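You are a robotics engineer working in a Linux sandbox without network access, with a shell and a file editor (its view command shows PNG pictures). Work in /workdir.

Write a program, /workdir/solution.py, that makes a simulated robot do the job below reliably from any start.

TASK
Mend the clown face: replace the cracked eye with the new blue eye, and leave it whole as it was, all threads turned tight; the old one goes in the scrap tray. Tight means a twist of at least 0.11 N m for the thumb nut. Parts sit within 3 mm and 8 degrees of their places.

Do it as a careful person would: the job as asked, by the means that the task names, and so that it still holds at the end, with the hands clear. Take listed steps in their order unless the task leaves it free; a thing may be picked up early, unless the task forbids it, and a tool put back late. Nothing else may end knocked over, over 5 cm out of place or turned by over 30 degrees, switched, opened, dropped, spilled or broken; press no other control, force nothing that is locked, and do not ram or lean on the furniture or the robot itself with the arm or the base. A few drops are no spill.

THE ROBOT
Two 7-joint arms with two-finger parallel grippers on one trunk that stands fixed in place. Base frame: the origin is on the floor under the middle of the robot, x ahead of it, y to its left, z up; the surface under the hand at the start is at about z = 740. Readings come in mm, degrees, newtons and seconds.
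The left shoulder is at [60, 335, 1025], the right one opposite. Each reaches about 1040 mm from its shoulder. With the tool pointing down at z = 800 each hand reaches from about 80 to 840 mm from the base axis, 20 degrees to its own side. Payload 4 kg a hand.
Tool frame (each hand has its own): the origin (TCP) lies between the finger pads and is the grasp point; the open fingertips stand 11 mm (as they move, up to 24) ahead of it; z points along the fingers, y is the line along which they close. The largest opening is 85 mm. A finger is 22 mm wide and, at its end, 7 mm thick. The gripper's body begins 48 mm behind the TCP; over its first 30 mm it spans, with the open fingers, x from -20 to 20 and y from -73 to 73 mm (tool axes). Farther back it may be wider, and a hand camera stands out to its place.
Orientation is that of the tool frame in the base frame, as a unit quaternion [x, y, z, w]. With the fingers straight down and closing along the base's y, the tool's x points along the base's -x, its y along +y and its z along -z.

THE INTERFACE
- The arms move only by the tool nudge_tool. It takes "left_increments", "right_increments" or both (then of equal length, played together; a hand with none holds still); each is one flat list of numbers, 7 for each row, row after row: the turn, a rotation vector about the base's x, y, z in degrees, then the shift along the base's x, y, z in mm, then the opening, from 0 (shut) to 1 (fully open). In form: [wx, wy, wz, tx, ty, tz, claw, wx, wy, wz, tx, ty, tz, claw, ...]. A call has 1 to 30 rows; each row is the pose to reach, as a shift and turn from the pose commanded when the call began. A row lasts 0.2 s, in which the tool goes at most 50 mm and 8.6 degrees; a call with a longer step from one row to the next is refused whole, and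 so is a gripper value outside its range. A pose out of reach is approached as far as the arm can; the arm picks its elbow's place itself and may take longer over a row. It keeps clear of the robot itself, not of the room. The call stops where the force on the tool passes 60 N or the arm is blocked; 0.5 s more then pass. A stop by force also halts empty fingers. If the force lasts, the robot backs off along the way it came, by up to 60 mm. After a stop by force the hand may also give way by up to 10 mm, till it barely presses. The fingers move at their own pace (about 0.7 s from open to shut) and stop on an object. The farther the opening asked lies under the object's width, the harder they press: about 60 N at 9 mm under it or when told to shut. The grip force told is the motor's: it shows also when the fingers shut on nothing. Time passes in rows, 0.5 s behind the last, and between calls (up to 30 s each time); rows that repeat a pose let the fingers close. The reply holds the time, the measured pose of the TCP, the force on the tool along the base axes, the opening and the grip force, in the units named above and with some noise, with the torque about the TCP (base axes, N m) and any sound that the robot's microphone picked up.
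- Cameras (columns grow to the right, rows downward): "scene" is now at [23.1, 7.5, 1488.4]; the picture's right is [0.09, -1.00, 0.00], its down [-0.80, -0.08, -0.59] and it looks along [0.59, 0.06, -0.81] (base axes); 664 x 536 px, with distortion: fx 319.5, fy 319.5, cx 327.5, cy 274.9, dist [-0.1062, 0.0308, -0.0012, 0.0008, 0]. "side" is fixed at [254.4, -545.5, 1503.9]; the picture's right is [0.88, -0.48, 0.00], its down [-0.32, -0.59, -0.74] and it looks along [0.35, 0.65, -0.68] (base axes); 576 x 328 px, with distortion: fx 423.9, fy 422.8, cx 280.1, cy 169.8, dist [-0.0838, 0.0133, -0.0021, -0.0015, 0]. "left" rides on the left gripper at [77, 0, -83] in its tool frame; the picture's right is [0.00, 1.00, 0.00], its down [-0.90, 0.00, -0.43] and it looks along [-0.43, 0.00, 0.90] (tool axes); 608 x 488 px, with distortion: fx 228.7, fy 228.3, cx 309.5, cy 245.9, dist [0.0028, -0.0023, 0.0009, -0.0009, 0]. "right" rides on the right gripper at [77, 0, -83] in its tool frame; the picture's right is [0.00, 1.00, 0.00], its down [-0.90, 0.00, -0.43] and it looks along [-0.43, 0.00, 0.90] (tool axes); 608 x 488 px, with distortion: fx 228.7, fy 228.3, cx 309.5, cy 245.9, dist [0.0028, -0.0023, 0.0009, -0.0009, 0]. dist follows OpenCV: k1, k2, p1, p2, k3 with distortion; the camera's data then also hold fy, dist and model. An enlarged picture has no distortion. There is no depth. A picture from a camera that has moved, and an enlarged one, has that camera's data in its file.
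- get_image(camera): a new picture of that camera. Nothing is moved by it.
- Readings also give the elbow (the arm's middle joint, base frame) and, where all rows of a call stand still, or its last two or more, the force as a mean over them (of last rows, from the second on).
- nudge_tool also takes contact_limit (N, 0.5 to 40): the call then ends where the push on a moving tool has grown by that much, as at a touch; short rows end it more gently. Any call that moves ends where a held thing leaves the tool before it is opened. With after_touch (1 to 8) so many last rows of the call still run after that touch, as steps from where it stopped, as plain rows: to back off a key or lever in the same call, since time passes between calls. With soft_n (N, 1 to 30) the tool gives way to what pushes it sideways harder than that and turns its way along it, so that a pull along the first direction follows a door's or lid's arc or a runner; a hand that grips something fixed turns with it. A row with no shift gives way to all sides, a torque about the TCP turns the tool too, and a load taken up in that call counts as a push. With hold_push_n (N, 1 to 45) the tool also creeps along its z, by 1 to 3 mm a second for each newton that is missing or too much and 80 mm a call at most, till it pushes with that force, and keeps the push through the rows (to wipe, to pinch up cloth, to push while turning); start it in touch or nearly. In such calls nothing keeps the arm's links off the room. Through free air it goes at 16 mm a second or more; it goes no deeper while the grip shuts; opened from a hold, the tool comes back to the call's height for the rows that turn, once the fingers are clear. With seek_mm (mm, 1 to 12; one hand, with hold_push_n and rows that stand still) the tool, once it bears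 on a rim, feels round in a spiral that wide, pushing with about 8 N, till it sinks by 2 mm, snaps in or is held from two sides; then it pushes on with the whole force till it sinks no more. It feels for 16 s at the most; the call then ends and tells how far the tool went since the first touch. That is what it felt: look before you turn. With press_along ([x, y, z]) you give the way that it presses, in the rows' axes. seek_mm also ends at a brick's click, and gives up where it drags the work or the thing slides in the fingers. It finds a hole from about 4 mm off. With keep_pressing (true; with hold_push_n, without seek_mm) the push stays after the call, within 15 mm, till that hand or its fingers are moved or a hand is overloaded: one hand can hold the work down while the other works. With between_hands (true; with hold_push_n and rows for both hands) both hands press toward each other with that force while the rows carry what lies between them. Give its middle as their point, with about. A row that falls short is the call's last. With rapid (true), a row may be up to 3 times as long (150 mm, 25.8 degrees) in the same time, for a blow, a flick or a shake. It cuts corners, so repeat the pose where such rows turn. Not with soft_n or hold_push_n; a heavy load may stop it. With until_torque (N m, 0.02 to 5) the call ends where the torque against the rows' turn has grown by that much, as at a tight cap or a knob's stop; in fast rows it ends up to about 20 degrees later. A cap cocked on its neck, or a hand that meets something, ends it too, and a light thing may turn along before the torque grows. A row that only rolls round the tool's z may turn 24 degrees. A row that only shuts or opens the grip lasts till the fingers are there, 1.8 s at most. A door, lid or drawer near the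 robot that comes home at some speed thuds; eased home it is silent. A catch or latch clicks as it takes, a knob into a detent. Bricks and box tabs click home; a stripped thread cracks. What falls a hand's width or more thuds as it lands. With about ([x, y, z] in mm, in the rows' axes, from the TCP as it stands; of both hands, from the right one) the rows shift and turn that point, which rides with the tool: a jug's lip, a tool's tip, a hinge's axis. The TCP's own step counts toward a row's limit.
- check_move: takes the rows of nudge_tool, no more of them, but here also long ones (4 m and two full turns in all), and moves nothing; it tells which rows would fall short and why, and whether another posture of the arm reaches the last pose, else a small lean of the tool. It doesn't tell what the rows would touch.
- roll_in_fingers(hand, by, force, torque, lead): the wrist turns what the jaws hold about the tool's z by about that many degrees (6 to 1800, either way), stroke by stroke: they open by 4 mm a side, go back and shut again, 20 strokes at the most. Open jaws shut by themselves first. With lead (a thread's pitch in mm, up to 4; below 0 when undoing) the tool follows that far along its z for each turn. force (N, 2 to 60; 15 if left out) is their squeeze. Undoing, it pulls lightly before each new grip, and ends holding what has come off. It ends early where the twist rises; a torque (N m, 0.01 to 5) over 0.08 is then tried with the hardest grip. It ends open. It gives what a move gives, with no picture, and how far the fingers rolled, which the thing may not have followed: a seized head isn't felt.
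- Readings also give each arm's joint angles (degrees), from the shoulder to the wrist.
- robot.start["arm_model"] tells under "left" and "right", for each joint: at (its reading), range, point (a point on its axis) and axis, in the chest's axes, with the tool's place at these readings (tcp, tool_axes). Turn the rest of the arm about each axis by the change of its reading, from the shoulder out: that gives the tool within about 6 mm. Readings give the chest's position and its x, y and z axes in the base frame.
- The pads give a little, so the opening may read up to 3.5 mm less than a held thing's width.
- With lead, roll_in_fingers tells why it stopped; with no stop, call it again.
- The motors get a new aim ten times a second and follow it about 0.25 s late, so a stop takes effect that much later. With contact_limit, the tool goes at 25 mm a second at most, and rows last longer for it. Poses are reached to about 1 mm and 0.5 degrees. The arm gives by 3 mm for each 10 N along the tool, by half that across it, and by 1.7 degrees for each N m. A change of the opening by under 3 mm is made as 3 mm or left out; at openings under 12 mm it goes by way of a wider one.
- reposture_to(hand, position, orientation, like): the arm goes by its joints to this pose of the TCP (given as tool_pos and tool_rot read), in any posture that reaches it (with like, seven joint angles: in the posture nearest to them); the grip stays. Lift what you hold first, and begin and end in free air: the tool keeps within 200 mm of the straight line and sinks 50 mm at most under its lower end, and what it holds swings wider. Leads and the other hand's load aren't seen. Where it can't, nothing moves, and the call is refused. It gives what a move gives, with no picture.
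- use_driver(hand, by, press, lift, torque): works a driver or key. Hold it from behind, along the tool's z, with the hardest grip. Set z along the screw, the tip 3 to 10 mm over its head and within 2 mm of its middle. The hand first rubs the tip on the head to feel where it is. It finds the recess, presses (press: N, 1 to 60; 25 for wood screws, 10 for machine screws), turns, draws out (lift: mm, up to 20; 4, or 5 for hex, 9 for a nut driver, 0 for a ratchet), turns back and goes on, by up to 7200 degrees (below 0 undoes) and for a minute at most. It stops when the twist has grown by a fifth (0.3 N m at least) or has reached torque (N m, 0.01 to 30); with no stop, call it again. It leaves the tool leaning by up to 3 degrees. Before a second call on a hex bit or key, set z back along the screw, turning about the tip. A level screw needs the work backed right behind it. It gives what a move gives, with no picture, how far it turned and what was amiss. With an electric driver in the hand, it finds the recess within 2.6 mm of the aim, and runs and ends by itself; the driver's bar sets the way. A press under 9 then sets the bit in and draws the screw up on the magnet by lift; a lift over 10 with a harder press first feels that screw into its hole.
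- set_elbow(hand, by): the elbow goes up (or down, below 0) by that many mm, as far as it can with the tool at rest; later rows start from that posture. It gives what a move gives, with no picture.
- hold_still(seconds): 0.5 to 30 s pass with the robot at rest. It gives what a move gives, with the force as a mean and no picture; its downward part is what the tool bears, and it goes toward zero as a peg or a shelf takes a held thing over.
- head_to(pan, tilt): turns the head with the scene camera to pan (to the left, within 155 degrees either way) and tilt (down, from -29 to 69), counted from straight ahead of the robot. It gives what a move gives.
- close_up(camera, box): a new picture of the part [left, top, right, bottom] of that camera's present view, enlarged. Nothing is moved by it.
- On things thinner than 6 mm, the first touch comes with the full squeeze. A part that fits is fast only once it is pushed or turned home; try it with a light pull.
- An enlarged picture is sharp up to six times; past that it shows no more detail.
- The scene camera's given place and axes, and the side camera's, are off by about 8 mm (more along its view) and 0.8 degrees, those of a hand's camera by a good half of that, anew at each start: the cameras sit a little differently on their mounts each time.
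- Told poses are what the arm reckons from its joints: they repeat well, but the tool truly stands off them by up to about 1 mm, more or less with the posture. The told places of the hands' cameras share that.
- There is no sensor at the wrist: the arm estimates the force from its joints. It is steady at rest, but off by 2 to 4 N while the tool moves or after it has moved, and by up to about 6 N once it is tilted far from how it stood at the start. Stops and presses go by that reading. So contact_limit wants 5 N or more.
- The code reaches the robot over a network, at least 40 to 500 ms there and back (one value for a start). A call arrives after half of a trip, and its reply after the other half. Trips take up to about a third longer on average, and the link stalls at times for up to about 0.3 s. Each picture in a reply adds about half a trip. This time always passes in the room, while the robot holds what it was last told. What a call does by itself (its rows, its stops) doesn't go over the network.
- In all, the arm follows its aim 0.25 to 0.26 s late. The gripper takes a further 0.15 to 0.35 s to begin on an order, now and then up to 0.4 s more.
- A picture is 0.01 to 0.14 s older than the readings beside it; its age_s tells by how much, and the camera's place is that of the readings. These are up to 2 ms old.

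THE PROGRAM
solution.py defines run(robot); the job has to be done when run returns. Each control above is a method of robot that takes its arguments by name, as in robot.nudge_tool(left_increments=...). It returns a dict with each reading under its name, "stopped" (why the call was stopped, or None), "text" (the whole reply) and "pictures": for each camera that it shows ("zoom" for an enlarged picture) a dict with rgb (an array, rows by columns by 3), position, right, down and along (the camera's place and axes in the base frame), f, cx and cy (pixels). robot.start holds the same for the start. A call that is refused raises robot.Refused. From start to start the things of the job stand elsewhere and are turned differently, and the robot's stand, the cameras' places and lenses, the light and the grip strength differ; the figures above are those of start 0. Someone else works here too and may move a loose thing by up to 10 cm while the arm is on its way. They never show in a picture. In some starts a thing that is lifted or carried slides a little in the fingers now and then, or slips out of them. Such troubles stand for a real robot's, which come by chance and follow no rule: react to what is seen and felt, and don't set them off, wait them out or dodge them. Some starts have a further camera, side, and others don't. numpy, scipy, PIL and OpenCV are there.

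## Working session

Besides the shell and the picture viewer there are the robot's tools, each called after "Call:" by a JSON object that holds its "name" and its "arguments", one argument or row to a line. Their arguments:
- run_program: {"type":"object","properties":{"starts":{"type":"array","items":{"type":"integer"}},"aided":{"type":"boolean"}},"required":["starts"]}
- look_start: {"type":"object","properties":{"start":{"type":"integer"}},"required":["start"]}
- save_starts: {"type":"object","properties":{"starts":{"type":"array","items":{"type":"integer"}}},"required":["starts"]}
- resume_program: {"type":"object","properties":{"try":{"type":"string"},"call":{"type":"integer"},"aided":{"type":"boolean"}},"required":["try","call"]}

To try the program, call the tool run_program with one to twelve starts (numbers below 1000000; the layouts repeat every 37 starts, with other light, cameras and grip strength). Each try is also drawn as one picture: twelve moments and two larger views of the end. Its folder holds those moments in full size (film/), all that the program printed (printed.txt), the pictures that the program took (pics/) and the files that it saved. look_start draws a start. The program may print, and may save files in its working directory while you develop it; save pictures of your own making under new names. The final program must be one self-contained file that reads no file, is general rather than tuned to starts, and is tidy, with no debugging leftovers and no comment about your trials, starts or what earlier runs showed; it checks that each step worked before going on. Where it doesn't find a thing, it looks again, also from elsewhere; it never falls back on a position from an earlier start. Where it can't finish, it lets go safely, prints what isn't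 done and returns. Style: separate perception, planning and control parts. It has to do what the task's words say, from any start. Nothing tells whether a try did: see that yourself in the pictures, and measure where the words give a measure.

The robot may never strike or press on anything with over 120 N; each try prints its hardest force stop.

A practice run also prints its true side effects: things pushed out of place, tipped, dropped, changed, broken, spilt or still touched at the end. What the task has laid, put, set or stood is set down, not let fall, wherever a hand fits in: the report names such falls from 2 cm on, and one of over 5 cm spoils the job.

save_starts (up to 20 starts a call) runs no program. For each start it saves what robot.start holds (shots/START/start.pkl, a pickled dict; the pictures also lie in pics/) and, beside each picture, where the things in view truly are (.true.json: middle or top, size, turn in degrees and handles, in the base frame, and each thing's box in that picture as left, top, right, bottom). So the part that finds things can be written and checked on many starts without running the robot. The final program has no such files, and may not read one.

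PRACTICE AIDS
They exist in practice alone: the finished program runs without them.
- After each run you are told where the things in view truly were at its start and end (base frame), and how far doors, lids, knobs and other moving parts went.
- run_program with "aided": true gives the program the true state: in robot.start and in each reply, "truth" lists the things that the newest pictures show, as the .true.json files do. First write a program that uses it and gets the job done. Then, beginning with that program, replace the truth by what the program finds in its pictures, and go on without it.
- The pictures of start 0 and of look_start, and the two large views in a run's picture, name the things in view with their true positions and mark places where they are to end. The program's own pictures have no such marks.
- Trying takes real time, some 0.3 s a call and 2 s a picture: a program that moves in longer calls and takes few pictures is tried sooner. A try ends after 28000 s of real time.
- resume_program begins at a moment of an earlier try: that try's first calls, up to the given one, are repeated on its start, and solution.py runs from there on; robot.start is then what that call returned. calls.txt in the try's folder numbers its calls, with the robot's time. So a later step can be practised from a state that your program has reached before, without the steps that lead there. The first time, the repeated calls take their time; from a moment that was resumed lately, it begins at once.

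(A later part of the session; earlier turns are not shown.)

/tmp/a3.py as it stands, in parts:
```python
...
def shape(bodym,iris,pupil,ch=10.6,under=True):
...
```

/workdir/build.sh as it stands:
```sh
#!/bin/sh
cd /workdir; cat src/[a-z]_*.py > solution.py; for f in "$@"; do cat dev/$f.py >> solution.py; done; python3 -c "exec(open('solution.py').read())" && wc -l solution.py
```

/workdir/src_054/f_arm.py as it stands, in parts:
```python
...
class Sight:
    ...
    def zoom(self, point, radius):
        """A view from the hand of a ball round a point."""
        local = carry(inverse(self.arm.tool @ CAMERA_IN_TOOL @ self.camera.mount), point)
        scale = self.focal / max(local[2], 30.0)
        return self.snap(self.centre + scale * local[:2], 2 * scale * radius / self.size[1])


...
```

```bash
cd /workdir; cat src/e_plan.py
```

```text
# ======================================================================================
# Planning: the workplace, the arm's reach, grasps and routes
# ======================================================================================

CHART_SIZE = 900
HOVER = 50.0
FINGER_PLAY = 9.0
CARRY_HEIGHT = 40.0


class Bench:
    """What is known of the workplace: the table, the head, and where each part lies.

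    At first the head is taken to be whole, with the cracked eye in either socket. The charts have a
    cell for each square millimetre of the table round the head.
    """

    def __init__(self, head):
        self.head = head
        self.table = head[2, 3] - HEAD_ABOVE_TABLE
        self.places = {PLATE: head, NUT: head @ NUT_SEAT, CLAMP: head @ CLAMP_SEAT,
                       OLD_EYE: head @ SOCKETS[0], GOOD_EYE: head @ SOCKETS[1]}
        self.corner = head[:2, 3] - CHART_SIZE / 2
        self.free = np.ones((CHART_SIZE, CHART_SIZE), bool)
        self.clutter = np.zeros((CHART_SIZE, CHART_SIZE), np.float32)

    def solids_of(self, parts):
        return [carry(self.places[part], solid) for part in parts for solid in part.solids]

    def head_solids(self):
        return [carry(self.head, solid) for solid in HEAD_SOLIDS]

    def solids(self, without=None):
        return self.head_solids() + self.solids_of(part for part in self.places
                                                   if part is not without)

    def lookalikes(self, part):
        """The solids of the known things that could be taken for a part."""
        solids = self.solids_of(other for other in self.places if other is not part
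                                and (other is PLATE or other.material == part.material))
        return solids + self.head_solids() if part is BOWL else solids

    def cells(self, points):
        cells = np.clip(np.round(points[..., :2] - self.corner), 0, CHART_SIZE - 1).astype(int)
        return cells[..., 0], cells[..., 1]

    def clutter_at(self, point):
        return self.clutter[self.cells(point)]

    def may_hold(self, part, point):
        """Whether a point lies where a part can have got to: not far off, nor deep in clutter."""
        return (np.linalg.norm(point[:2] - self.head[:2, 3]) < 440
                and -8 < point[2] - self.table < 125
                and self.clutter_at(point) < 2 * part.radius + 15)

    def chart(self, views):
        """Marks the table as free where it shows wood or a known thing, and the rest as clutter.

        Clutter is taken to rise steeply from its edge, as a leaning leaflet does.
        """
        grid = np.dstack([*np.indices(self.free.shape), np.zeros(self.free.shape)])
        grid += [*self.corner, self.table]
        free, seen = np.zeros_like(self.free), np.zeros_like(self.free)
        for view in views:
            known = cv2.dilate(view.cover(self.solids()).view(np.uint8), disc(5)) > 0
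            plain = ((view.material('wood') > 0.5) | known) & ~view.cover(view.blinds)
            pixels = view.project(grid)[0]
            free |= view.holds(pixels) & (sample(plain.view(np.uint8), pixels) > 0)
            seen |= view.holds(pixels)
        free = cv2.morphologyEx(free.view(np.uint8), cv2.MORPH_OPEN, disc(3))
        regions = ndimage.label(cv2.morphologyEx(free, cv2.MORPH_CLOSE, disc(3)))[0]
        self.free = regions == 1 + np.argmax(np.bincount(regions.ravel(), minlength=2)[1:])
        depth = ndimage.distance_transform_edt(~self.free)
        self.clutter = (np.minimum(2 * depth, 270) * seen).astype(np.float32)


class Relief:
    """A height map of all that the hand has to keep clear of."""

    def __init__(self, bench, without=None):
        self.bench = bench
        heights = bench.clutter + np.float32(bench.table)
        for solid in bench.solids(without):
            layer = np.zeros_like(heights)
            hull = cv2.convexHull(np.column_stack(bench.cells(solid)[::-1]).astype(np.int32))
            np.maximum(heights, cv2.fillConvexPoly(layer, hull, solid[:, 2].max()), out=heights)
        self.heights = {margin: cv2.dilate(heights, disc(margin)) for margin in (1, 3, 5, 10)}

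    def gap(self, points, margin):
        """How high some points stand over whatever is within a margin of them."""
        return np.min(points[:, 2] - self.heights[margin][self.bench.cells(points)])

    def crowding(self, tool, width):
        """What it costs to come down to a pose with the fingers open round a thing that wide."""
        hand = hand_points(round(width + FINGER_PLAY))
        stages = [backed(tool, back) for back in (0, 20, HOVER)]
        for margin, cost in ((5, 0.0), (3, 0.3), (1, 0.9)):
            if all(self.gap(carry(stage, hand), margin) > 0 for stage in stages):
                return cost
        return np.inf

    def open_spots(self, span, radius, count=4):
        """Spots near the head and in easy reach with room for a thing, and what each costs."""
        bench = self.bench
        room = ndimage.distance_transform_edt(bench.free & (self.heights[1] < bench.table + 8))
        spots = np.dstack(np.indices(room.shape))[::10, ::10].reshape(-1, 2) + bench.corner
        spare = room[bench.cells(spots)] - radius
        away, stretch = (np.linalg.norm(spots - point[:2], axis=1)
                         for point in (bench.head[:, 3], span.shoulder))
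        costs = np.where((spare > 12) & (away < 280) & (stretch < span.LENGTH - 30),
                         away / 200 - np.minimum(spare, 45) / 20, np.inf)
        while count and np.isfinite(costs.min()):
            best, count = np.argmin(costs), count - 1
            yield spots[best], costs[best]
            costs[np.linalg.norm(spots - spots[best], axis=1) < 60] = np.inf


class Span:
    """Which poses of the tool an arm can take, and how it gets from one to another."""

    LENGTH = 725.0
    ACROSS = 300.0
    WRIST_TO_TCP = 309.5
    YAWS = (-42.0, 270.0)

    def __init__(self, reading, side):
        self.sign = 1 if side == 'left' else -1
        chest = pose(reading['chest position'], np.transpose(reading['chest axes']))
        self.shoulder = carry(chest, (60, 335 * self.sign, 0))

    def angles(self, tools):
        """Yaw, lean and roll. The yaw counts the way round that the wrist's range allows."""
        yaw = np.degrees(np.arctan2(-tools[..., 0, 1], tools[..., 1, 1]))
        return (self.sign * ((self.sign * yaw + 66) % 360 - 66),
                np.degrees(np.arctan2(-tools[..., 2, 0], -tools[..., 2, 2])),
                np.degrees(np.arcsin(np.clip(tools[..., 2, 1], -1, 1))))

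    def effort(self, tools, headroom=0.0):
        """How awkward poses are; infinite unless the arm can take them and also rise from them."""
        yaw, lean, roll = self.angles(tools)
        pointing, offset = tools[..., :3, 2], tools[..., :3, 3] - self.shoulder
        wrist = offset - self.WRIST_TO_TCP * pointing + UP * np.asarray(headroom)[..., None]
        outward = np.sum(unit(offset[..., :2]) * pointing[..., :2], axis=-1)
        possible = ((np.linalg.norm(wrist, axis=-1) < self.LENGTH) & (outward > -0.42)
                    & (self.YAWS[0] < self.sign * yaw) & (self.sign * yaw < self.YAWS[1])
                    & (np.abs(lean) < 72) & (np.abs(roll) < 30)
                    & (self.sign * tools[..., 1, 3] > -self.ACROSS))
        effort = np.abs(yaw) / 90 + np.abs(lean) / 20 + (lean / 50) ** 2 + np.abs(roll) / 8
        return np.where(possible, effort, np.inf)

    def pulled_in(self, tool):
        """A pose, drawn toward the shoulder as far as need be for the arm to reach it."""
        wrist = carry(tool, (0, 0, -self.WRIST_TO_TCP)) - self.shoulder
        radius = np.sqrt(max((self.LENGTH + 3) ** 2 - wrist[2] ** 2, 0))
        return shifted(tool, min(radius - np.linalg.norm(wrist[:2]), 0) * unit(wrist * [1, 1, 0]))

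    def between(self, first, last, step, turn_step=7.0):
        """Poses from one to another, in steps no longer than those given."""
        begin, end = (np.array([*tool[:3, 3], *self.angles(tool)]) for tool in (first, last))
        count = max(1, np.linalg.norm(end[:3] - begin[:3]) / step,
                    np.linalg.norm(end[3:] - begin[3:]) / turn_step)
        return [self.pulled_in(tool_pose(row[:3], *row[3:]))
                for row in np.linspace(begin, end, 1 + int(np.ceil(count)))[1:]]


def plan_route(relief, span, start, goal, points):
    """Way points from over one pose to over another, for the hand and its load; None if blocked.

    The way is straight, and rises only as far as it must, so that what slips has little to fall.
    """
    def rise_needed(tool):
        placed = carry(tool, points)
        return max(0.0, 10 - relief.gap(placed, 10),
                   relief.bench.table + CARRY_HEIGHT - placed[:, 2].min())

    way = [start, *span.between(start, goal, 20.0)]
    levels = np.array([tool[2, 3] for tool in way])
    slopes = 20.0 * np.abs(np.subtract.outer(*[np.arange(len(way))] * 2))
    while levels.max() < relief.bench.table + 380:
        route = [span.pulled_in(raised(tool, level)) for tool, level in zip(way, levels)]
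        rises = np.ceil([rise_needed(tool) for tool in route])
        if not rises.any():
            return route
        levels = np.max(levels + rises - slopes, axis=1)
    return None


def plan_viewpoint(relief, span, points, target, distance, yaw=0.0, lean=0.0):
    """The pose in free air, nearest to the one asked for, that points the fingers at a target."""
    options = [(abs(spin) / 90 + tip / 20 + more / 50,
                backed(tool_pose(target, yaw + spin, lean + tip), distance + more))
               for spin in (0, -20, 20, -40, 40) for tip in range(0, 46, 3)
               for more in (0, 25, 50, 90)]
    for _, tool in sorted(options, key=lambda option: option[0]):
        if (np.isfinite(span.effort(tool, max(0, relief.bench.table + 130 - tool[2, 3])))
                and relief.gap(carry(tool, points), 10) > 10):
            return tool
    return None


@lru_cache(None)
def grasps_of(part):
    """Poses of the tool on a part, in the part's frame, and what each costs.

    A leaning tool is lifted a little, and may be drawn aside, to clear what the part rests on.
    """
    fingers, grasps, costs = np.vstack(finger_solids(part.width)), [], []
    for lean in (0, *np.outer((2, 4, 6, 9, 12, 16, *range(20, 116, 5)), (1, -1)).ravel()):
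        tool = backed(tool_pose((0, 0, 0), 0, lean), PINCH_AHEAD)
        lift = max(0.0, part.floor - part.pinch[2] - carry(tool, fingers)[:, 2].min())
        for aside in (0, 4) if part.is_round and abs(lean) > 20 else (0,):
            grasp = shifted(tool, (-aside * np.sign(lean), 0, lift if lift < 5.5 else 0))
            if lift < 5.5 or part.is_round:
                grasps += [upright(part.pinch, spin) @ grasp for spin in part.spins]
                costs += [aside / 2] * len(part.spins)
    return (np.vstack([stance @ grasps for stance in part.standing]),
            np.tile(costs, len(part.standing)))


def work_effort(bench, span, tools):
    """The effort of poses at which to grip or let go; infinite where the hand meets the table."""
    heights = tools[..., 2, 3] - bench.table
    lowest = np.min(tools[..., 2, :3] @ HAND_HULL.T, axis=-1) + heights
    return np.where(lowest > 0, span.effort(tools, np.maximum(HOVER, 135 - heights)), np.inf)


def righting_effort(relief, span, part, place):
    """What it would take to pick up a lying part by its top, so that it can then be stood up."""
    middle, heading = carry(place, part.pinch) + UP * 5, bearing(place[:, 2])
    tools = [backed(tool_pose(middle, heading + yaw, lean), PINCH_AHEAD)
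             for yaw, lean in ((180, 45), (0, -45))]
    return min(work_effort(relief.bench, span, tool) + relief.crowding(tool, part.width)
               for tool in tools)


Plan = namedtuple('Plan', 'cost grasp goal')


def squaring(part, grasp):
    """The spin after which a round part, laid on its side, has the fingers level and from above."""
    ahead = np.cross(grasp[:3, 1], UP)
    return spun(-bearing(ahead if ahead @ grasp[:3, 2] > 0 else -ahead) if part.is_round else 0)


def plan_put(relief, span, part, grasps, costs, goals):
    """Pairs of a grasp and a goal for a part that the hand can serve, the easiest first."""
    if not len(goals) or not len(grasps):
        return []
    places, prices = (np.array(column) for column in zip(*goals))
    places = places @ np.array([squaring(part, grasp) for grasp in grasps])[:, None]
    totals = costs[:, None] + prices + work_effort(relief.bench, span, places @ grasps[:, None])
    plans = []
    for index in np.argsort(totals, axis=None)[:6000]:
        way, goal = divmod(index, len(prices))
        if len(plans) == 150 or np.isinf(totals[way, goal]):
            break
        cost = totals[way, goal] + relief.crowding(places[way, goal] @ grasps[way], part.width)
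        if np.isfinite(cost):
            plans.append(Plan(cost, grasps[way], places[way, goal]))
    return sorted(plans, key=lambda plan: plan.cost)


def plan_carry(relief, span, part, goals):
    """The same for a part that has still to be picked up from where it lies."""
    grasps, costs = grasps_of(part)
    tools = relief.bench.places[part] @ grasps
    costs = costs + work_effort(relief.bench, span, tools)
    for index in np.flatnonzero(np.isfinite(costs)):
        costs[index] += relief.crowding(tools[index], part.width)
    possible = np.isfinite(costs)
    return plan_put(relief, span, part, grasps[possible], costs[possible], goals)


def pinches(part, place):
    """Poses of the tool, from above, in which its pads would close squarely on a piece of a part.

    Each comes with a cost and the breadth of that piece.
    """
    for yaw, lean, roll in product(range(0, 360, 15), (0, 12, -12), (0, 12, -12)):
        frame = tool_pose(carry(place, part.centre), yaw, lean, roll)
        x, y, z = carry(inverse(frame) @ place, part.points).T
        for aside, depth in product(np.arange(x.min() + 4, x.max() - 3, 4), (7, 11, 15)):
            middle = np.abs(x - aside) < 5
            tip = z[middle].min() + depth
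            gripped, near = y[middle & (z < tip - 2)], y[(np.abs(x - aside) < 13) & (z < tip + 2)]
            breadth = np.ptp(near)
            if 8 < breadth < WIDE_OPEN - FINGER_PLAY:
                tool = frame @ pose((aside, near.min() + breadth / 2, tip - tip_reach(breadth)))
                wedge = breadth - np.ptp(gripped)
                yield wedge + (breadth + abs(aside)) / 8 - depth / 4, tool, breadth


def wall_pinches(place):
    """The same for the wall of the overturned plate, with the fingers slanting along its rim."""
    for angle, slant, yaw in product(np.radians(range(0, 360, 10)), (58, -58), (0, 180)):
        outward = np.array([np.cos(angle), np.sin(angle), 0])
        wall = upright(outward * [44, 39, 0] + UP * 6, bearing(outward / [44, 39, 1]) - 90)
        yield 0.0, backed(place @ wall @ pose(axes=turn((0, slant, 0))) @ spun(yaw), 16), 21.0


def withdrawal(part, tool):
    """Where the hand goes when it has let go of a part.

    From under the plate that it has turned over it is drawn level, so that the plate slides off.
    """
    if part is BOWL:
        return shifted(tool, -110 * unit(tool[:3, 2] * [1, 1, 0] + 1e-9))
    return backed(tool, HOVER)


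def plan_shedding(relief, span, part, grasp, width):
    """Plans to lay down a part that is held anyhow, first those that leave it nearest to rest."""
    bench, held = relief.bench, inverse(grasp)
    turns = np.array([tool_pose((0, 0, 0), *angles) for angles
                      in product(range(0, 360, 30), range(-70, 71, 10), range(-28, 29, 14))])
    tilts = np.degrees(np.arccos(np.clip(turns[:, 2] @ held[:, 2], -1, 1)))
    rests = attitudes(part) if part.is_round else part.standing
    unrest = np.min([np.abs(tilts - tilt_of(rest)) for rest in rests], axis=0)
    lowest = np.min(turns[:, 2, :3] @ carry(held, part.points).T, axis=1)
    centres = turns[:, :2, :3] @ carry(held, part.centre)
    options = []
    for spot, cost in relief.open_spots(span, part.radius):
        tools = turns.copy()
        tools[:, :3, 3] = np.c_[spot - centres, bench.table + 2 - lowest]
        options += zip(cost + (unrest / 12) ** 2 + work_effort(bench, span, tools), tools)
    for cost, tool in sorted(options, key=lambda option: option[0]):
        if np.isfinite(cost) and all(np.isfinite(relief.crowding(stage, width))
                                     for stage in (tool, withdrawal(part, tool))):
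            yield Plan(cost, grasp, tool @ held)


def plan_snatch(relief, span, part):
    """A rough grasp by which a part can be moved into the open, and its breadth; or None."""
    place = relief.bench.places[part]
    options = [(cost + work_effort(relief.bench, span, tool), tool, breadth) for cost, tool, breadth
               in (wall_pinches(place) if part is BOWL else pinches(part, place))]
    choices = []
    for cost, tool, breadth in sorted(options, key=lambda option: option[0]):
        if len(choices) == 20 or np.isinf(cost):
            break
        cost, grasp = cost + relief.crowding(tool, breadth), inverse(place) @ tool
        if np.isfinite(cost):
            choices += [(cost + shedding.cost, grasp, breadth) for shedding
                        in islice(plan_shedding(relief, span, part, grasp, breadth), 1)]
    return min(choices, key=lambda choice: choice[0])[1:] if choices else None


# Destinations. Each offers goals, as poses with a cost, and tells whether a part has arrived.


class Seat:
    """A part's own place in the head."""

    tolerance = 2.3

    def __init__(self, place):
        self.place = place

    def goals(self, relief, span, part):
        spins = range(0, 360, 10) if part.is_round else [0]
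        return [(self.place @ spun(spin), 0.0) for spin in spins]

    def depth(self, part):
        return part.depth

    def has(self, bench, part):
        place = bench.places[part]
        distance, angle = difference(place, self.place)
        return distance < 2.2 and (tilt_of(place) if part.is_round else angle) < 5


class Parking:
    """Any open spot on the table; a part is stood upright there if the hand can do so."""

    tolerance = 6.0

    def goals(self, relief, span, part):
        bench, goals = relief.bench, []
        for spot, cost in relief.open_spots(span, part.radius):
            for heading in range(0, 360, 10):
                place = upright((*spot, bench.table), bearing(bench.head[:, 0]) + heading)
                askew = 0 if part.is_round else abs(wrapped(heading)) / 60
                goals.append((place @ pose(-part.centre * [1, 1, 0]), cost + askew))
                if part.is_round and heading % 30 == 0:
                    lying = place @ part.lying
                    later = min(righting_effort(relief, span, part, lying), 12)
                    goals.append((lying, cost + 12 + later))
                    goals += [(place @ stance, cost + 40) for stance in part.standing[1:]]
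        return goals

    def depth(self, part):
        return 0.0

    def has(self, bench, part):
        top = carry(bench.places[part], part.points)[:, 2].max()
        return top < bench.head[2, 3] + 5 and not Scrap().has(bench, part)


class Scrap:
    """The floor of the scrap tray."""

    tolerance = 6.0

    def goals(self, relief, span, part):
        floor = relief.bench.places[TRAY] @ TRAY_FLOOR
        return [(floor @ pose(-carry(attitude, part.centre) * [1, 1, 0]) @ attitude, 0.0)
                for rest in (np.eye(4), part.lying)
                for attitude in (spun(spin) @ rest for spin in range(0, 360, 10))]

    def depth(self, part):
        return 20.0

    def has(self, bench, part):
        if TRAY not in bench.places:
            return False
        middle = carry(inverse(bench.places[TRAY]) @ bench.places[part], part.centre)
        return bool(np.all(np.abs(middle) < (34, 26, 26)))
```

```bash
cd /workdir; ./build.sh; rm -f out.txt; awk 'length>100' solution.py; grep -nE "truth|open\(|pickle|dev only|import " solution.py; python3 - <<'E'
import ast,re
src=open('/workdir/solution.py').read(); tree=ast.parse(src)
names=set()
for n in ast.walk(tree):
    if isinstance(n,(ast.FunctionDef,ast.ClassDef)): names.add(n.name)
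    if isinstance(n,ast.Name) and isinstance(n.ctx,ast.Store): names.add(n.id)
    if isinstance(n,ast.Attribute) and isinstance(n.ctx,ast.Store): names.add(n.attr)
    if isinstance(n,ast.alias): names.add(n.asname or n.name)
print([n for n in names if len(re.findall(r'\b%s\b'%n,src))<2])
E
tail -c 200 solution.py | cat -A | tail -4
```

```text
1997 solution.py
9:from collections import namedtuple
10:from contextlib import suppress
11:from functools import lru_cache
12:from itertools import islice, product
14:import cv2
15:import numpy as np
16:from scipy import ndimage
17:from scipy.spatial import ConvexHull
18:from scipy.spatial.transform import Rotation
['run']
s setback:$
        print(f'Gave up: {setback}. Not done: {"; ".join(name for name, _ in steps)}.')$
    with suppress(Setback):$
        repair.hand.travel(tool_pose(REST_PLACES[repair.hand.arm.side]))$
```

Call:
{"name": "run_program", "arguments": {
  "starts": [20,21,22,23,24,25,26,27,28,29,30,31]
}}

```text
start 20: the program ran to its end; ended at 611 s after 368 calls; force stops 0; side effects: none; picture: runs/056_start20/film.png
truly, at the start (base frame, mm): blue eye middle [614.0, -47.0, 804.0], turned -90.0 degrees; blue eye middle [563.0, 85.0, 757.0], turned -47.0 degrees; face plate middle [605.0, -65.0, 818.0], turned -90.0 degrees; cracked eye middle [614.0, -83.0, 804.0], turned -90.0 degrees; mend scrap top [567.0, -222.0, 744.0], turned -90.0 degrees; scrap tray middle [567.0, -222.0, 751.0], turned -90.0 degrees; pinned hair strip middle [485.0, 254.0, 756.0], turned 0.0 degrees; pinned hair strip middle [541.0, 254.0, 756.0], turned 0.0 degrees; pinned hair strip middle [597.0, 254.0, 756.0], turned 0.0 degrees; leaflet middle [821.0, -159.0, 873.0], turned -73.0 degrees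; pinned hair strip middle [653.0, 254.0, 756.0], turned 0.0 degrees; pinned hair strip middle [709.0, 254.0, 756.0], turned 0.0 degrees; purple doll t-shirt middle [633.0, -552.0, 761.0], its own corners (two of the hem, then the upper outer ends) [[572.0, -631.0, 742.0], [622.0, -616.0, 762.0], [727.0, -631.0, 743.0], [596.0, -459.0, 741.0]], the middle of its top edge [720.0, -581.0, 748.0], 26% lying open
truly, at the end (base frame, mm): blue eye middle [615.0, -47.0, 804.0], turned -88.0 degrees; blue eye middle [615.0, -83.0, 804.0], turned -97.0 degrees; face plate middle [605.0, -65.0, 818.0], turned -90.0 degrees; cracked eye middle [569.0, -222.0, 761.0], turned -38.0 degrees; mend scrap top [567.0, -222.0, 744.0], turned -90.0 degrees; doll eye box middle [485.0, 670.0, 748.0], turned -6.0 degrees; scrap tray middle [567.0, -222.0, 751.0], turned -90.0 degrees; purple doll t-shirt middle [633.0, -552.0, 761.0], its own corners (two of the hem, then the upper outer ends) [[572.0, -631.0, 742.0], [622.0, -616.0, 762.0], [727.0, -631.0, 743.0], [596.0, -459.0, 741.0]], the middle of its top edge [720.0, -581.0, 748.0], 26% lying open; lace card middle [595.0, 672.0, 748.0], turned 3.0 degrees
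The clown face is mended, and the cracked eye is in the scrap tray.

start 21: the program ran to its end; ended at 624 s after 347 calls; force stops 0; side effects: none; picture: runs/056_start21/film.png
truly, at the start (base frame, mm): blue eye middle [652.0, 59.0, 757.0], turned 88.0 degrees; face plate middle [605.0, -65.0, 818.0], turned -90.0 degrees; cracked eye middle [614.0, -83.0, 804.0], turned -90.0 degrees; mend scrap top [451.0, -104.0, 744.0], turned -154.0 degrees; pinned hair strip middle [485.0, 254.0, 756.0], turned 0.0 degrees; pinned hair strip middle [541.0, 254.0, 756.0], turned 0.0 degrees; scrap tray middle [451.0, -104.0, 751.0], turned -154.0 degrees; pinned hair strip middle [597.0, 254.0, 756.0], turned 0.0 degrees; pinned hair strip middle [653.0, 254.0, 756.0], turned 0.0 degrees; leaflet middle [809.0, -161.0, 873.0], turned -89.0 degrees; pinned hair strip middle [709.0, 254.0, 756.0], turned 0.0 degrees
truly, at the end (base frame, mm): blue eye middle [614.0, -83.0, 804.0], turned 38.0 degrees; face plate middle [605.0, -65.0, 818.0], turned -90.0 degrees; cracked eye middle [450.0, -104.0, 761.0], turned -44.0 degrees; mend scrap top [451.0, -104.0, 744.0], turned -154.0 degrees; doll eye box middle [485.0, 670.0, 748.0], turned -6.0 degrees; purple doll t-shirt middle [633.0, -552.0, 761.0], its own corners (two of the hem, then the upper outer ends) [[572.0, -631.0, 742.0], [622.0, -616.0, 762.0], [727.0, -631.0, 743.0], [596.0, -459.0, 741.0]], the middle of its top edge [720.0, -581.0, 748.0], 26% lying open; lace card middle [595.0, 672.0, 748.0], turned 3.0 degrees
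The clown face is mended, and the cracked eye is in the scrap tray.

start 22: the program ran to its end; ended at 585 s after 345 calls; force stops 0; side effects: none; picture: runs/056_start22/film.png
truly, at the start (base frame, mm): blue eye middle [664.0, 3.0, 804.0], turned -90.0 degrees; blue eye middle [590.0, -99.0, 757.0], turned 147.0 degrees; face plate middle [655.0, -15.0, 818.0], turned -90.0 degrees; cracked eye middle [664.0, -33.0, 804.0], turned -90.0 degrees; mend scrap top [681.0, 123.0, 744.0], turned -167.0 degrees; pinned hair strip middle [535.0, 304.0, 756.0], turned 0.0 degrees; pinned hair strip middle [591.0, 304.0, 756.0], turned 0.0 degrees; pinned hair strip middle [647.0, 304.0, 756.0], turned 0.0 degrees; scrap tray middle [681.0, 123.0, 751.0], turned -167.0 degrees; pinned hair strip middle [703.0, 304.0, 756.0], turned 0.0 degrees; purple doll t-shirt middle [683.0, -502.0, 761.0], its own corners (two of the hem, then the upper outer ends) [[622.0, -581.0, 742.0], [672.0, -566.0, 762.0], [777.0, -581.0, 743.0], [646.0, -409.0, 741.0]], the middle of its top edge [770.0, -531.0, 748.0], 26% lying open
truly, at the end (base frame, mm): blue eye middle [664.0, 3.0, 804.0], turned -90.0 degrees; blue eye middle [664.0, -33.0, 804.0], turned 98.0 degrees; face plate middle [655.0, -15.0, 818.0], turned -91.0 degrees; cracked eye middle [681.0, 123.0, 761.0], turned -7.0 degrees; mend scrap top [681.0, 123.0, 744.0], turned -167.0 degrees; doll eye box middle [535.0, 720.0, 748.0], turned -6.0 degrees
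The clown face is mended, and the cracked eye is in the scrap tray.

start 23: the program ran to its end; ended at 572 s after 335 calls; force stops 0; side effects: none; picture: runs/056_start23/film.png
truly, at the start (base frame, mm): blue eye middle [664.0, -97.0, 804.0], turned -90.0 degrees; blue eye middle [644.0, -16.0, 757.0], turned -59.0 degrees; face plate middle [655.0, -115.0, 818.0], turned -90.0 degrees; cracked eye middle [664.0, -133.0, 804.0], turned -90.0 degrees; mend scrap top [488.0, -53.0, 744.0], turned 32.0 degrees; pinned hair strip middle [535.0, 204.0, 756.0], turned 0.0 degrees; pinned hair strip middle [591.0, 204.0, 756.0], turned 0.0 degrees; pinned hair strip middle [647.0, 204.0, 756.0], turned 0.0 degrees; pinned hair strip middle [703.0, 204.0, 756.0], turned 0.0 degrees; scrap tray middle [488.0, -53.0, 751.0], turned 32.0 degrees; pinned hair strip middle [759.0, 204.0, 756.0], turned 0.0 degrees; pinned hair strip middle [815.0, 204.0, 756.0], turned 0.0 degrees
truly, at the end (base frame, mm): blue eye middle [664.0, -97.0, 804.0], turned -90.0 degrees; blue eye middle [664.0, -133.0, 804.0], turned -108.0 degrees; face plate middle [655.0, -115.0, 818.0], turned -89.0 degrees; cracked eye middle [488.0, -54.0, 761.0], turned -32.0 degrees; mend scrap top [488.0, -53.0, 744.0], turned 32.0 degrees; doll eye box middle [535.0, 620.0, 748.0], turned -6.0 degrees
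The clown face is mended, and the cracked eye is in the scrap tray.

start 24: the program ran to its end; ended at 614 s after 341 calls; force stops 0; side effects: none; picture: runs/056_start24/film.png
truly, at the start (base frame, mm): blue eye middle [664.0, 103.0, 804.0], turned -90.0 degrees; blue eye middle [613.0, 216.0, 757.0], turned -110.0 degrees; face plate middle [655.0, 85.0, 818.0], turned -90.0 degrees; mend scrap top [602.0, -18.0, 744.0], turned 77.0 degrees; pinned hair strip middle [535.0, 404.0, 756.0], turned 0.0 degrees; pinned hair strip middle [591.0, 404.0, 756.0], turned 0.0 degrees; pinned hair strip middle [647.0, 404.0, 756.0], turned 0.0 degrees; scrap tray middle [602.0, -18.0, 751.0], turned 77.0 degrees; pinned hair strip middle [703.0, 404.0, 756.0], turned 0.0 degrees; pinned hair strip middle [759.0, 404.0, 756.0], turned 0.0 degrees
truly, at the end (base frame, mm): blue eye middle [664.0, 103.0, 804.0], turned -90.0 degrees; blue eye middle [665.0, 67.0, 804.0], turned -50.0 degrees; face plate middle [655.0, 85.0, 818.0], turned -90.0 degrees; cracked eye middle [602.0, -17.0, 761.0], turned -153.0 degrees; mend scrap top [602.0, -18.0, 744.0], turned 77.0 degrees; pinned hair strip middle [535.0, 404.0, 756.0], turned 0.0 degrees; pinned hair strip middle [591.0, 404.0, 756.0], turned 0.0 degrees; pinned hair strip middle [647.0, 404.0, 756.0], turned 0.0 degrees
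The clown face is mended, and the cracked eye is in the scrap tray.

start 25: the program ran to its end; ended at 585 s after 332 calls; force stops 0; side effects: none; picture: runs/056_start25/film.png
truly, at the start (base frame, mm): blue eye middle [590.0, 128.0, 757.0], turned -134.0 degrees; face plate middle [605.0, -65.0, 818.0], turned -90.0 degrees; cracked eye middle [614.0, -83.0, 804.0], turned -90.0 degrees; mend scrap top [462.0, -7.0, 744.0], turned 53.0 degrees; pinned hair strip middle [485.0, 254.0, 756.0], turned 0.0 degrees; scrap tray middle [462.0, -7.0, 751.0], turned 53.0 degrees; pinned hair strip middle [541.0, 254.0, 756.0], turned 0.0 degrees; pinned hair strip middle [597.0, 254.0, 756.0], turned 0.0 degrees; pinned hair strip middle [653.0, 254.0, 756.0], turned 0.0 degrees; pinned hair strip middle [709.0, 254.0, 756.0], turned 0.0 degrees
truly, at the end (base frame, mm): blue eye middle [614.0, -83.0, 804.0], turned 176.0 degrees; face plate middle [605.0, -65.0, 818.0], turned -89.0 degrees; cracked eye middle [462.0, -6.0, 761.0], turned -36.0 degrees; mend scrap top [462.0, -7.0, 744.0], turned 53.0 degrees; doll eye box middle [485.0, 670.0, 748.0], turned -6.0 degrees; purple doll t-shirt middle [633.0, -552.0, 761.0], its own corners (two of the hem, then the upper outer ends) [[572.0, -631.0, 742.0], [622.0, -616.0, 762.0], [727.0, -631.0, 743.0], [596.0, -459.0, 741.0]], the middle of its top edge [720.0, -581.0, 748.0], 26% lying open; lace card middle [595.0, 672.0, 748.0], turned 3.0 degrees
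The clown face is mended, and the cracked eye is in the scrap tray.

start 26: the program ran to its end; ended at 699 s after 321 calls; force stops 0; side effects: none; picture: runs/056_start26/film.png
truly, at the start (base frame, mm): blue eye middle [614.0, 53.0, 804.0], turned -90.0 degrees; blue eye middle [520.0, 169.0, 757.0], turned -31.0 degrees; face plate middle [605.0, 35.0, 818.0], turned -90.0 degrees; cracked eye middle [614.0, 17.0, 804.0], turned -90.0 degrees; mend scrap top [518.0, -131.0, 744.0], turned -84.0 degrees; pinned hair strip middle [485.0, 354.0, 756.0], turned 0.0 degrees; pinned hair strip middle [541.0, 354.0, 756.0], turned 0.0 degrees; pinned hair strip middle [597.0, 354.0, 756.0], turned 0.0 degrees; scrap tray middle [518.0, -131.0, 751.0], turned -84.0 degrees; pinned hair strip middle [653.0, 354.0, 756.0], turned 0.0 degrees; pinned hair strip middle [709.0, 354.0, 756.0], turned 0.0 degrees; pinned hair strip middle [765.0, 354.0, 756.0], turned 0.0 degrees; leaflet middle [817.0, -97.0, 873.0], turned -80.0 degrees
truly, at the end (base frame, mm): blue eye middle [614.0, 53.0, 804.0], turned -90.0 degrees; blue eye middle [614.0, 17.0, 804.0], turned -70.0 degrees; face plate middle [605.0, 35.0, 818.0], turned -89.0 degrees; cracked eye middle [520.0, -131.0, 761.0], turned -59.0 degrees; mend scrap top [518.0, -131.0, 744.0], turned -84.0 degrees; pinned hair strip middle [485.0, 354.0, 756.0], turned 0.0 degrees; pinned hair strip middle [541.0, 354.0, 756.0], turned 0.0 degrees; pinned hair strip middle [597.0, 354.0, 756.0], turned 0.0 degrees; pinned hair strip middle [653.0, 354.0, 756.0], turned 0.0 degrees
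The clown face is mended, and the cracked eye is in the scrap tray.

start 27: the program ran to its end; ended at 562 s after 321 calls; force stops 0; side effects: none; picture: runs/056_start27/film.png
truly, at the start (base frame, mm): blue eye middle [614.0, 103.0, 804.0], turned -90.0 degrees; blue eye middle [720.0, 100.0, 757.0], turned -143.0 degrees; face plate middle [605.0, 85.0, 818.0], turned -90.0 degrees; cracked eye middle [614.0, 67.0, 804.0], turned -90.0 degrees; mend scrap top [550.0, -21.0, 744.0], turned 175.0 degrees; scrap tray middle [550.0, -21.0, 751.0], turned 175.0 degrees; pinned hair strip middle [485.0, 404.0, 756.0], turned 0.0 degrees; pinned hair strip middle [541.0, 404.0, 756.0], turned 0.0 degrees; pinned hair strip middle [597.0, 404.0, 756.0], turned 0.0 degrees; pinned hair strip middle [653.0, 404.0, 756.0], turned 0.0 degrees; pinned hair strip middle [709.0, 404.0, 756.0], turned 0.0 degrees; pinned hair strip middle [765.0, 404.0, 756.0], turned 0.0 degrees; purple doll t-shirt middle [633.0, -402.0, 761.0], its own corners (two of the hem, then the upper outer ends) [[572.0, -481.0, 742.0], [622.0, -466.0, 762.0], [727.0, -481.0, 743.0], [596.0, -309.0, 741.0]], the middle of its top edge [720.0, -431.0, 748.0], 26% lying open
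truly, at the end (base frame, mm): blue eye middle [614.0, 103.0, 804.0], turned -90.0 degrees; blue eye middle [614.0, 67.0, 804.0], turned -83.0 degrees; face plate middle [605.0, 85.0, 818.0], turned -89.0 degrees; cracked eye middle [550.0, -22.0, 761.0], turned -155.0 degrees; mend scrap top [550.0, -21.0, 744.0], turned 175.0 degrees; pinned hair strip middle [485.0, 404.0, 756.0], turned 0.0 degrees; pinned hair strip middle [541.0, 404.0, 756.0], turned 0.0 degrees; pinned hair strip middle [597.0, 404.0, 756.0], turned 0.0 degrees; pinned hair strip middle [653.0, 404.0, 756.0], turned 0.0 degrees
The clown face is mended, and the cracked eye is in the scrap tray.

start 28: the program ran to its end; ended at 690 s after 327 calls; force stops 0; side effects: none; picture: runs/056_start28/film.png
truly, at the start (base frame, mm): blue eye middle [664.0, -47.0, 804.0], turned -90.0 degrees; blue eye middle [534.0, -6.0, 757.0], turned -93.0 degrees; face plate middle [655.0, -65.0, 818.0], turned -90.0 degrees; cracked eye middle [664.0, -83.0, 804.0], turned -90.0 degrees; mend scrap top [587.0, -234.0, 744.0], turned -107.0 degrees; pinned hair strip middle [535.0, 254.0, 756.0], turned 0.0 degrees; pinned hair strip middle [591.0, 254.0, 756.0], turned 0.0 degrees; pinned hair strip middle [647.0, 254.0, 756.0], turned 0.0 degrees; scrap tray middle [587.0, -234.0, 751.0], turned -107.0 degrees; pinned hair strip middle [703.0, 254.0, 756.0], turned 0.0 degrees
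truly, at the end (base frame, mm): blue eye middle [664.0, -47.0, 804.0], turned -90.0 degrees; blue eye middle [665.0, -83.0, 804.0], turned -143.0 degrees; face plate middle [655.0, -65.0, 818.0], turned -90.0 degrees; cracked eye middle [590.0, -234.0, 761.0], turned -37.0 degrees; mend scrap top [587.0, -234.0, 744.0], turned -107.0 degrees; doll eye box middle [535.0, 670.0, 748.0], turned -6.0 degrees; scrap tray middle [587.0, -234.0, 751.0], turned -107.0 degrees
The clown face is mended, and the cracked eye is in the scrap tray.

start 29: the program ran to its end; ended at 719 s after 327 calls; force stops 0; side effects: none; picture: runs/056_start29/film.png
truly, at the start (base frame, mm): blue eye middle [714.0, -47.0, 804.0], turned -90.0 degrees; blue eye middle [606.0, 6.0, 757.0], turned -47.0 degrees; face plate middle [705.0, -65.0, 818.0], turned -90.0 degrees; mend scrap top [698.0, 62.0, 744.0], turned 112.0 degrees; pinned hair strip middle [585.0, 254.0, 756.0], turned 0.0 degrees; pinned hair strip middle [641.0, 254.0, 756.0], turned 0.0 degrees; pinned hair strip middle [697.0, 254.0, 756.0], turned 0.0 degrees
truly, at the end (base frame, mm): blue eye middle [714.0, -47.0, 804.0], turned -90.0 degrees; blue eye middle [714.0, -83.0, 804.0], turned -97.0 degrees; face plate middle [705.0, -65.0, 818.0], turned -92.0 degrees; cracked eye middle [698.0, 62.0, 761.0], turned -28.0 degrees; mend scrap top [698.0, 62.0, 744.0], turned 112.0 degrees; doll eye box middle [585.0, 670.0, 748.0], turned -6.0 degrees
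The clown face is mended, and the cracked eye is in the scrap tray.

start 30: the program ran to its end; ended at 582 s after 323 calls; force stops 0; side effects: none; picture: runs/056_start30/film.png
truly, at the start (base frame, mm): blue eye middle [664.0, 3.0, 804.0], turned -90.0 degrees; blue eye middle [558.0, 136.0, 757.0], turned -5.0 degrees; face plate middle [655.0, -15.0, 818.0], turned -90.0 degrees; cracked eye middle [664.0, -33.0, 804.0], turned -90.0 degrees; mend scrap top [710.0, 124.0, 744.0], turned -71.0 degrees; pinned hair strip middle [535.0, 304.0, 756.0], turned 0.0 degrees; pinned hair strip middle [591.0, 304.0, 756.0], turned 0.0 degrees; pinned hair strip middle [647.0, 304.0, 756.0], turned 0.0 degrees; scrap tray middle [710.0, 124.0, 751.0], turned -71.0 degrees
truly, at the end (base frame, mm): blue eye middle [664.0, 3.0, 804.0], turned -90.0 degrees; blue eye middle [664.0, -33.0, 804.0], turned -55.0 degrees; face plate middle [655.0, -15.0, 818.0], turned -92.0 degrees; cracked eye middle [710.0, 125.0, 761.0], turned -1.0 degrees; mend scrap top [710.0, 124.0, 744.0], turned -71.0 degrees; doll eye box middle [535.0, 720.0, 748.0], turned -6.0 degrees; purple doll t-shirt middle [683.0, -502.0, 761.0], its own corners (two of the hem, then the upper outer ends) [[622.0, -581.0, 742.0], [672.0, -566.0, 762.0], [777.0, -581.0, 743.0], [646.0, -409.0, 741.0]], the middle of its top edge [770.0, -531.0, 748.0], 26% lying open
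The clown face is mended, and the cracked eye is in the scrap tray.

start 31: the program ran to its end; ended at 613 s after 323 calls; force stops 0; side effects: none; picture: runs/056_start31/film.png
truly, at the start (base frame, mm): blue eye middle [614.0, 53.0, 804.0], turned -90.0 degrees; blue eye middle [511.0, -1.0, 757.0], turned 61.0 degrees; face plate middle [605.0, 35.0, 818.0], turned -90.0 degrees; cracked eye middle [614.0, 17.0, 804.0], turned -90.0 degrees; mend scrap top [533.0, -115.0, 744.0], turned -56.0 degrees; scrap tray middle [533.0, -115.0, 751.0], turned -56.0 degrees; pinned hair strip middle [485.0, 354.0, 756.0], turned 0.0 degrees; pinned hair strip middle [541.0, 354.0, 756.0], turned 0.0 degrees; pinned hair strip middle [597.0, 354.0, 756.0], turned 0.0 degrees
truly, at the end (base frame, mm): blue eye middle [614.0, 53.0, 804.0], turned -90.0 degrees; blue eye middle [614.0, 17.0, 804.0], turned 121.0 degrees; face plate middle [605.0, 35.0, 818.0], turned -89.0 degrees; cracked eye middle [534.0, -115.0, 761.0], turned -146.0 degrees; mend scrap top [533.0, -115.0, 744.0], turned -56.0 degrees; pinned hair strip middle [485.0, 354.0, 756.0], turned 0.0 degrees; pinned hair strip middle [541.0, 354.0, 756.0], turned 0.0 degrees; pinned hair strip middle [597.0, 354.0, 756.0], turned 0.0 degrees; pinned hair strip middle [653.0, 354.0, 756.0], turned 0.0 degrees
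The clown face is mended, and the cracked eye is in the scrap tray.
```

```bash
cd /workdir; ls runs/056_start20 runs/056_start20/film; cat runs/056_start20/printed.txt; for s in 20 21 22 23 24 25 26 27 28 29 30 31; do echo $s $(awk '{print $4}' runs/056_start$s/calls.txt | sort | uniq -c | tr '\n' ' '); done; ls runs/056_start20/pics | head -5; ls runs/056_start20/pics | wc -l
```

```text
runs/056_start20:
calls.txt
film
film.png
pics
printed.txt
solution.py

runs/056_start20/film:
00_0s.png
01_20s.png
02_46s.png
03_73s.png
04_98s.png
05_138s.png
06_199s.png
07_248s.png
08_310s.png
09_386s.png
10_494s.png
11_611s.png
The clown face is mended, and the cracked eye is in the scrap tray.
20 21 check_move 102 close_up 2 get_image 1 head_to 240 nudge_tool 2 reposture_to
21 16 check_move 88 close_up 2 get_image 1 head_to 238 nudge_tool 2 reposture_to
22 20 check_move 95 close_up 2 get_image 1 head_to 225 nudge_tool 2 reposture_to
23 19 check_move 94 close_up 2 get_image 1 head_to 217 nudge_tool 2 reposture_to
24 18 check_move 94 close_up 2 get_image 1 head_to 224 nudge_tool 2 reposture_to
25 16 check_move 94 close_up 2 get_image 1 head_to 217 nudge_tool 2 reposture_to
26 16 check_move 90 close_up 2 get_image 1 head_to 210 nudge_tool 2 reposture_to
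27 16 check_move 91 close_up 2 get_image 1 head_to 209 nudge_tool 2 reposture_to
28 18 check_move 90 close_up 2 get_image 1 head_to 214 nudge_tool 2 reposture_to
29 17 check_move 91 close_up 2 get_image 1 head_to 214 nudge_tool 2 reposture_to
30 16 check_move 90 close_up 2 get_image 1 head_to 212 nudge_tool 2 reposture_to
31 17 check_move 89 close_up 2 get_image 1 head_to 212 nudge_tool 2 reposture_to
000_left.json
000_left.png
000_right.json
000_right.png
000_scene.json
216
```

View /workdir/runs/056_start20/film.png

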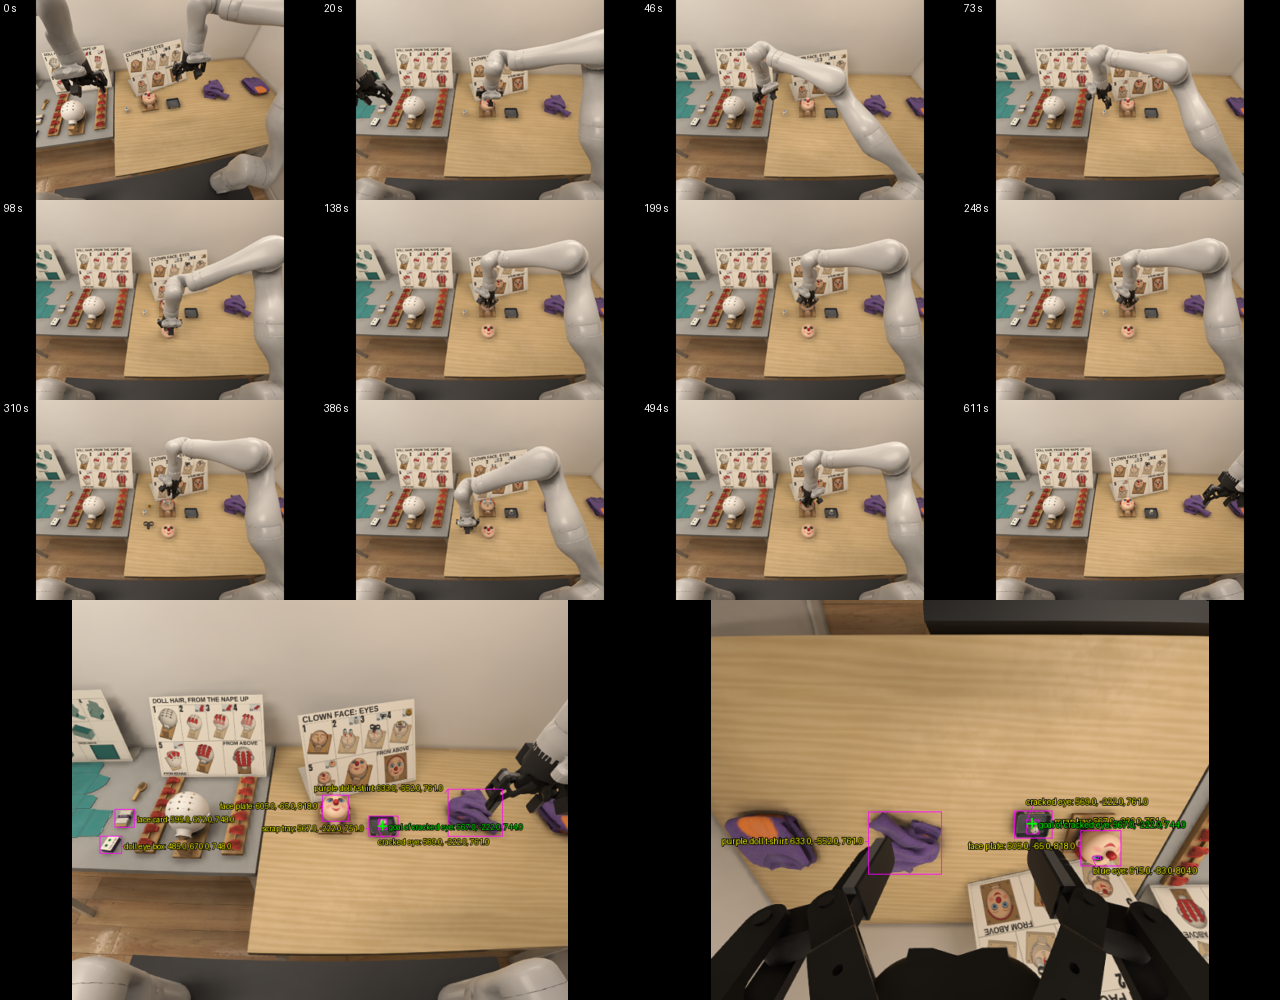

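```bash
cd /workdir; cat > /tmp/end.py <<'E'
import glob,sys,cv2,numpy as np
T=[]
for d in sorted(glob.glob('runs/%s_start*'%sys.argv[1])):
    im=cv2.imread(sorted(glob.glob(d+'/film/*'))[-1]); h,w=im.shape[:2]
    c=im[int(h*.36):int(h*.68),int(w*.28):int(w*.74)]; c=cv2.resize(c,(520,292),interpolation=cv2.INTER_CUBIC)
    cv2.putText(c,d.split('start')[1],(5,22),0,.8,(255,255,255),2); T.append(c)
while len(T)%3: T.append(T[0]*0)
cv2.imwrite('/tmp/end.png',np.vstack([np.hstack(T[i:i+3]) for i in range(0,len(T),3)]))
E
python3 /tmp/end.py 056
cat > /tmp/all.py <<'E'
import glob,sys,cv2,numpy as np
T=[]
for f in sorted(glob.glob('runs/%s/pics/*zoom.png'%sys.argv[1]))[12:]:
    c=cv2.resize(cv2.imread(f),(150,120),interpolation=cv2.INTER_AREA); cv2.putText(c,f.split('/')[-1][:3],(2,12),0,.4,(255,255,255),1); T.append(c)
while len(T)%11: T.append(T[0]*0)
cv2.imwrite('/tmp/all.png',np.vstack([np.hstack(T[i:i+11]) for i in range(0,len(T),11)]))
E
python3 /tmp/all.py 056_start20
```

```text
(no output)
```

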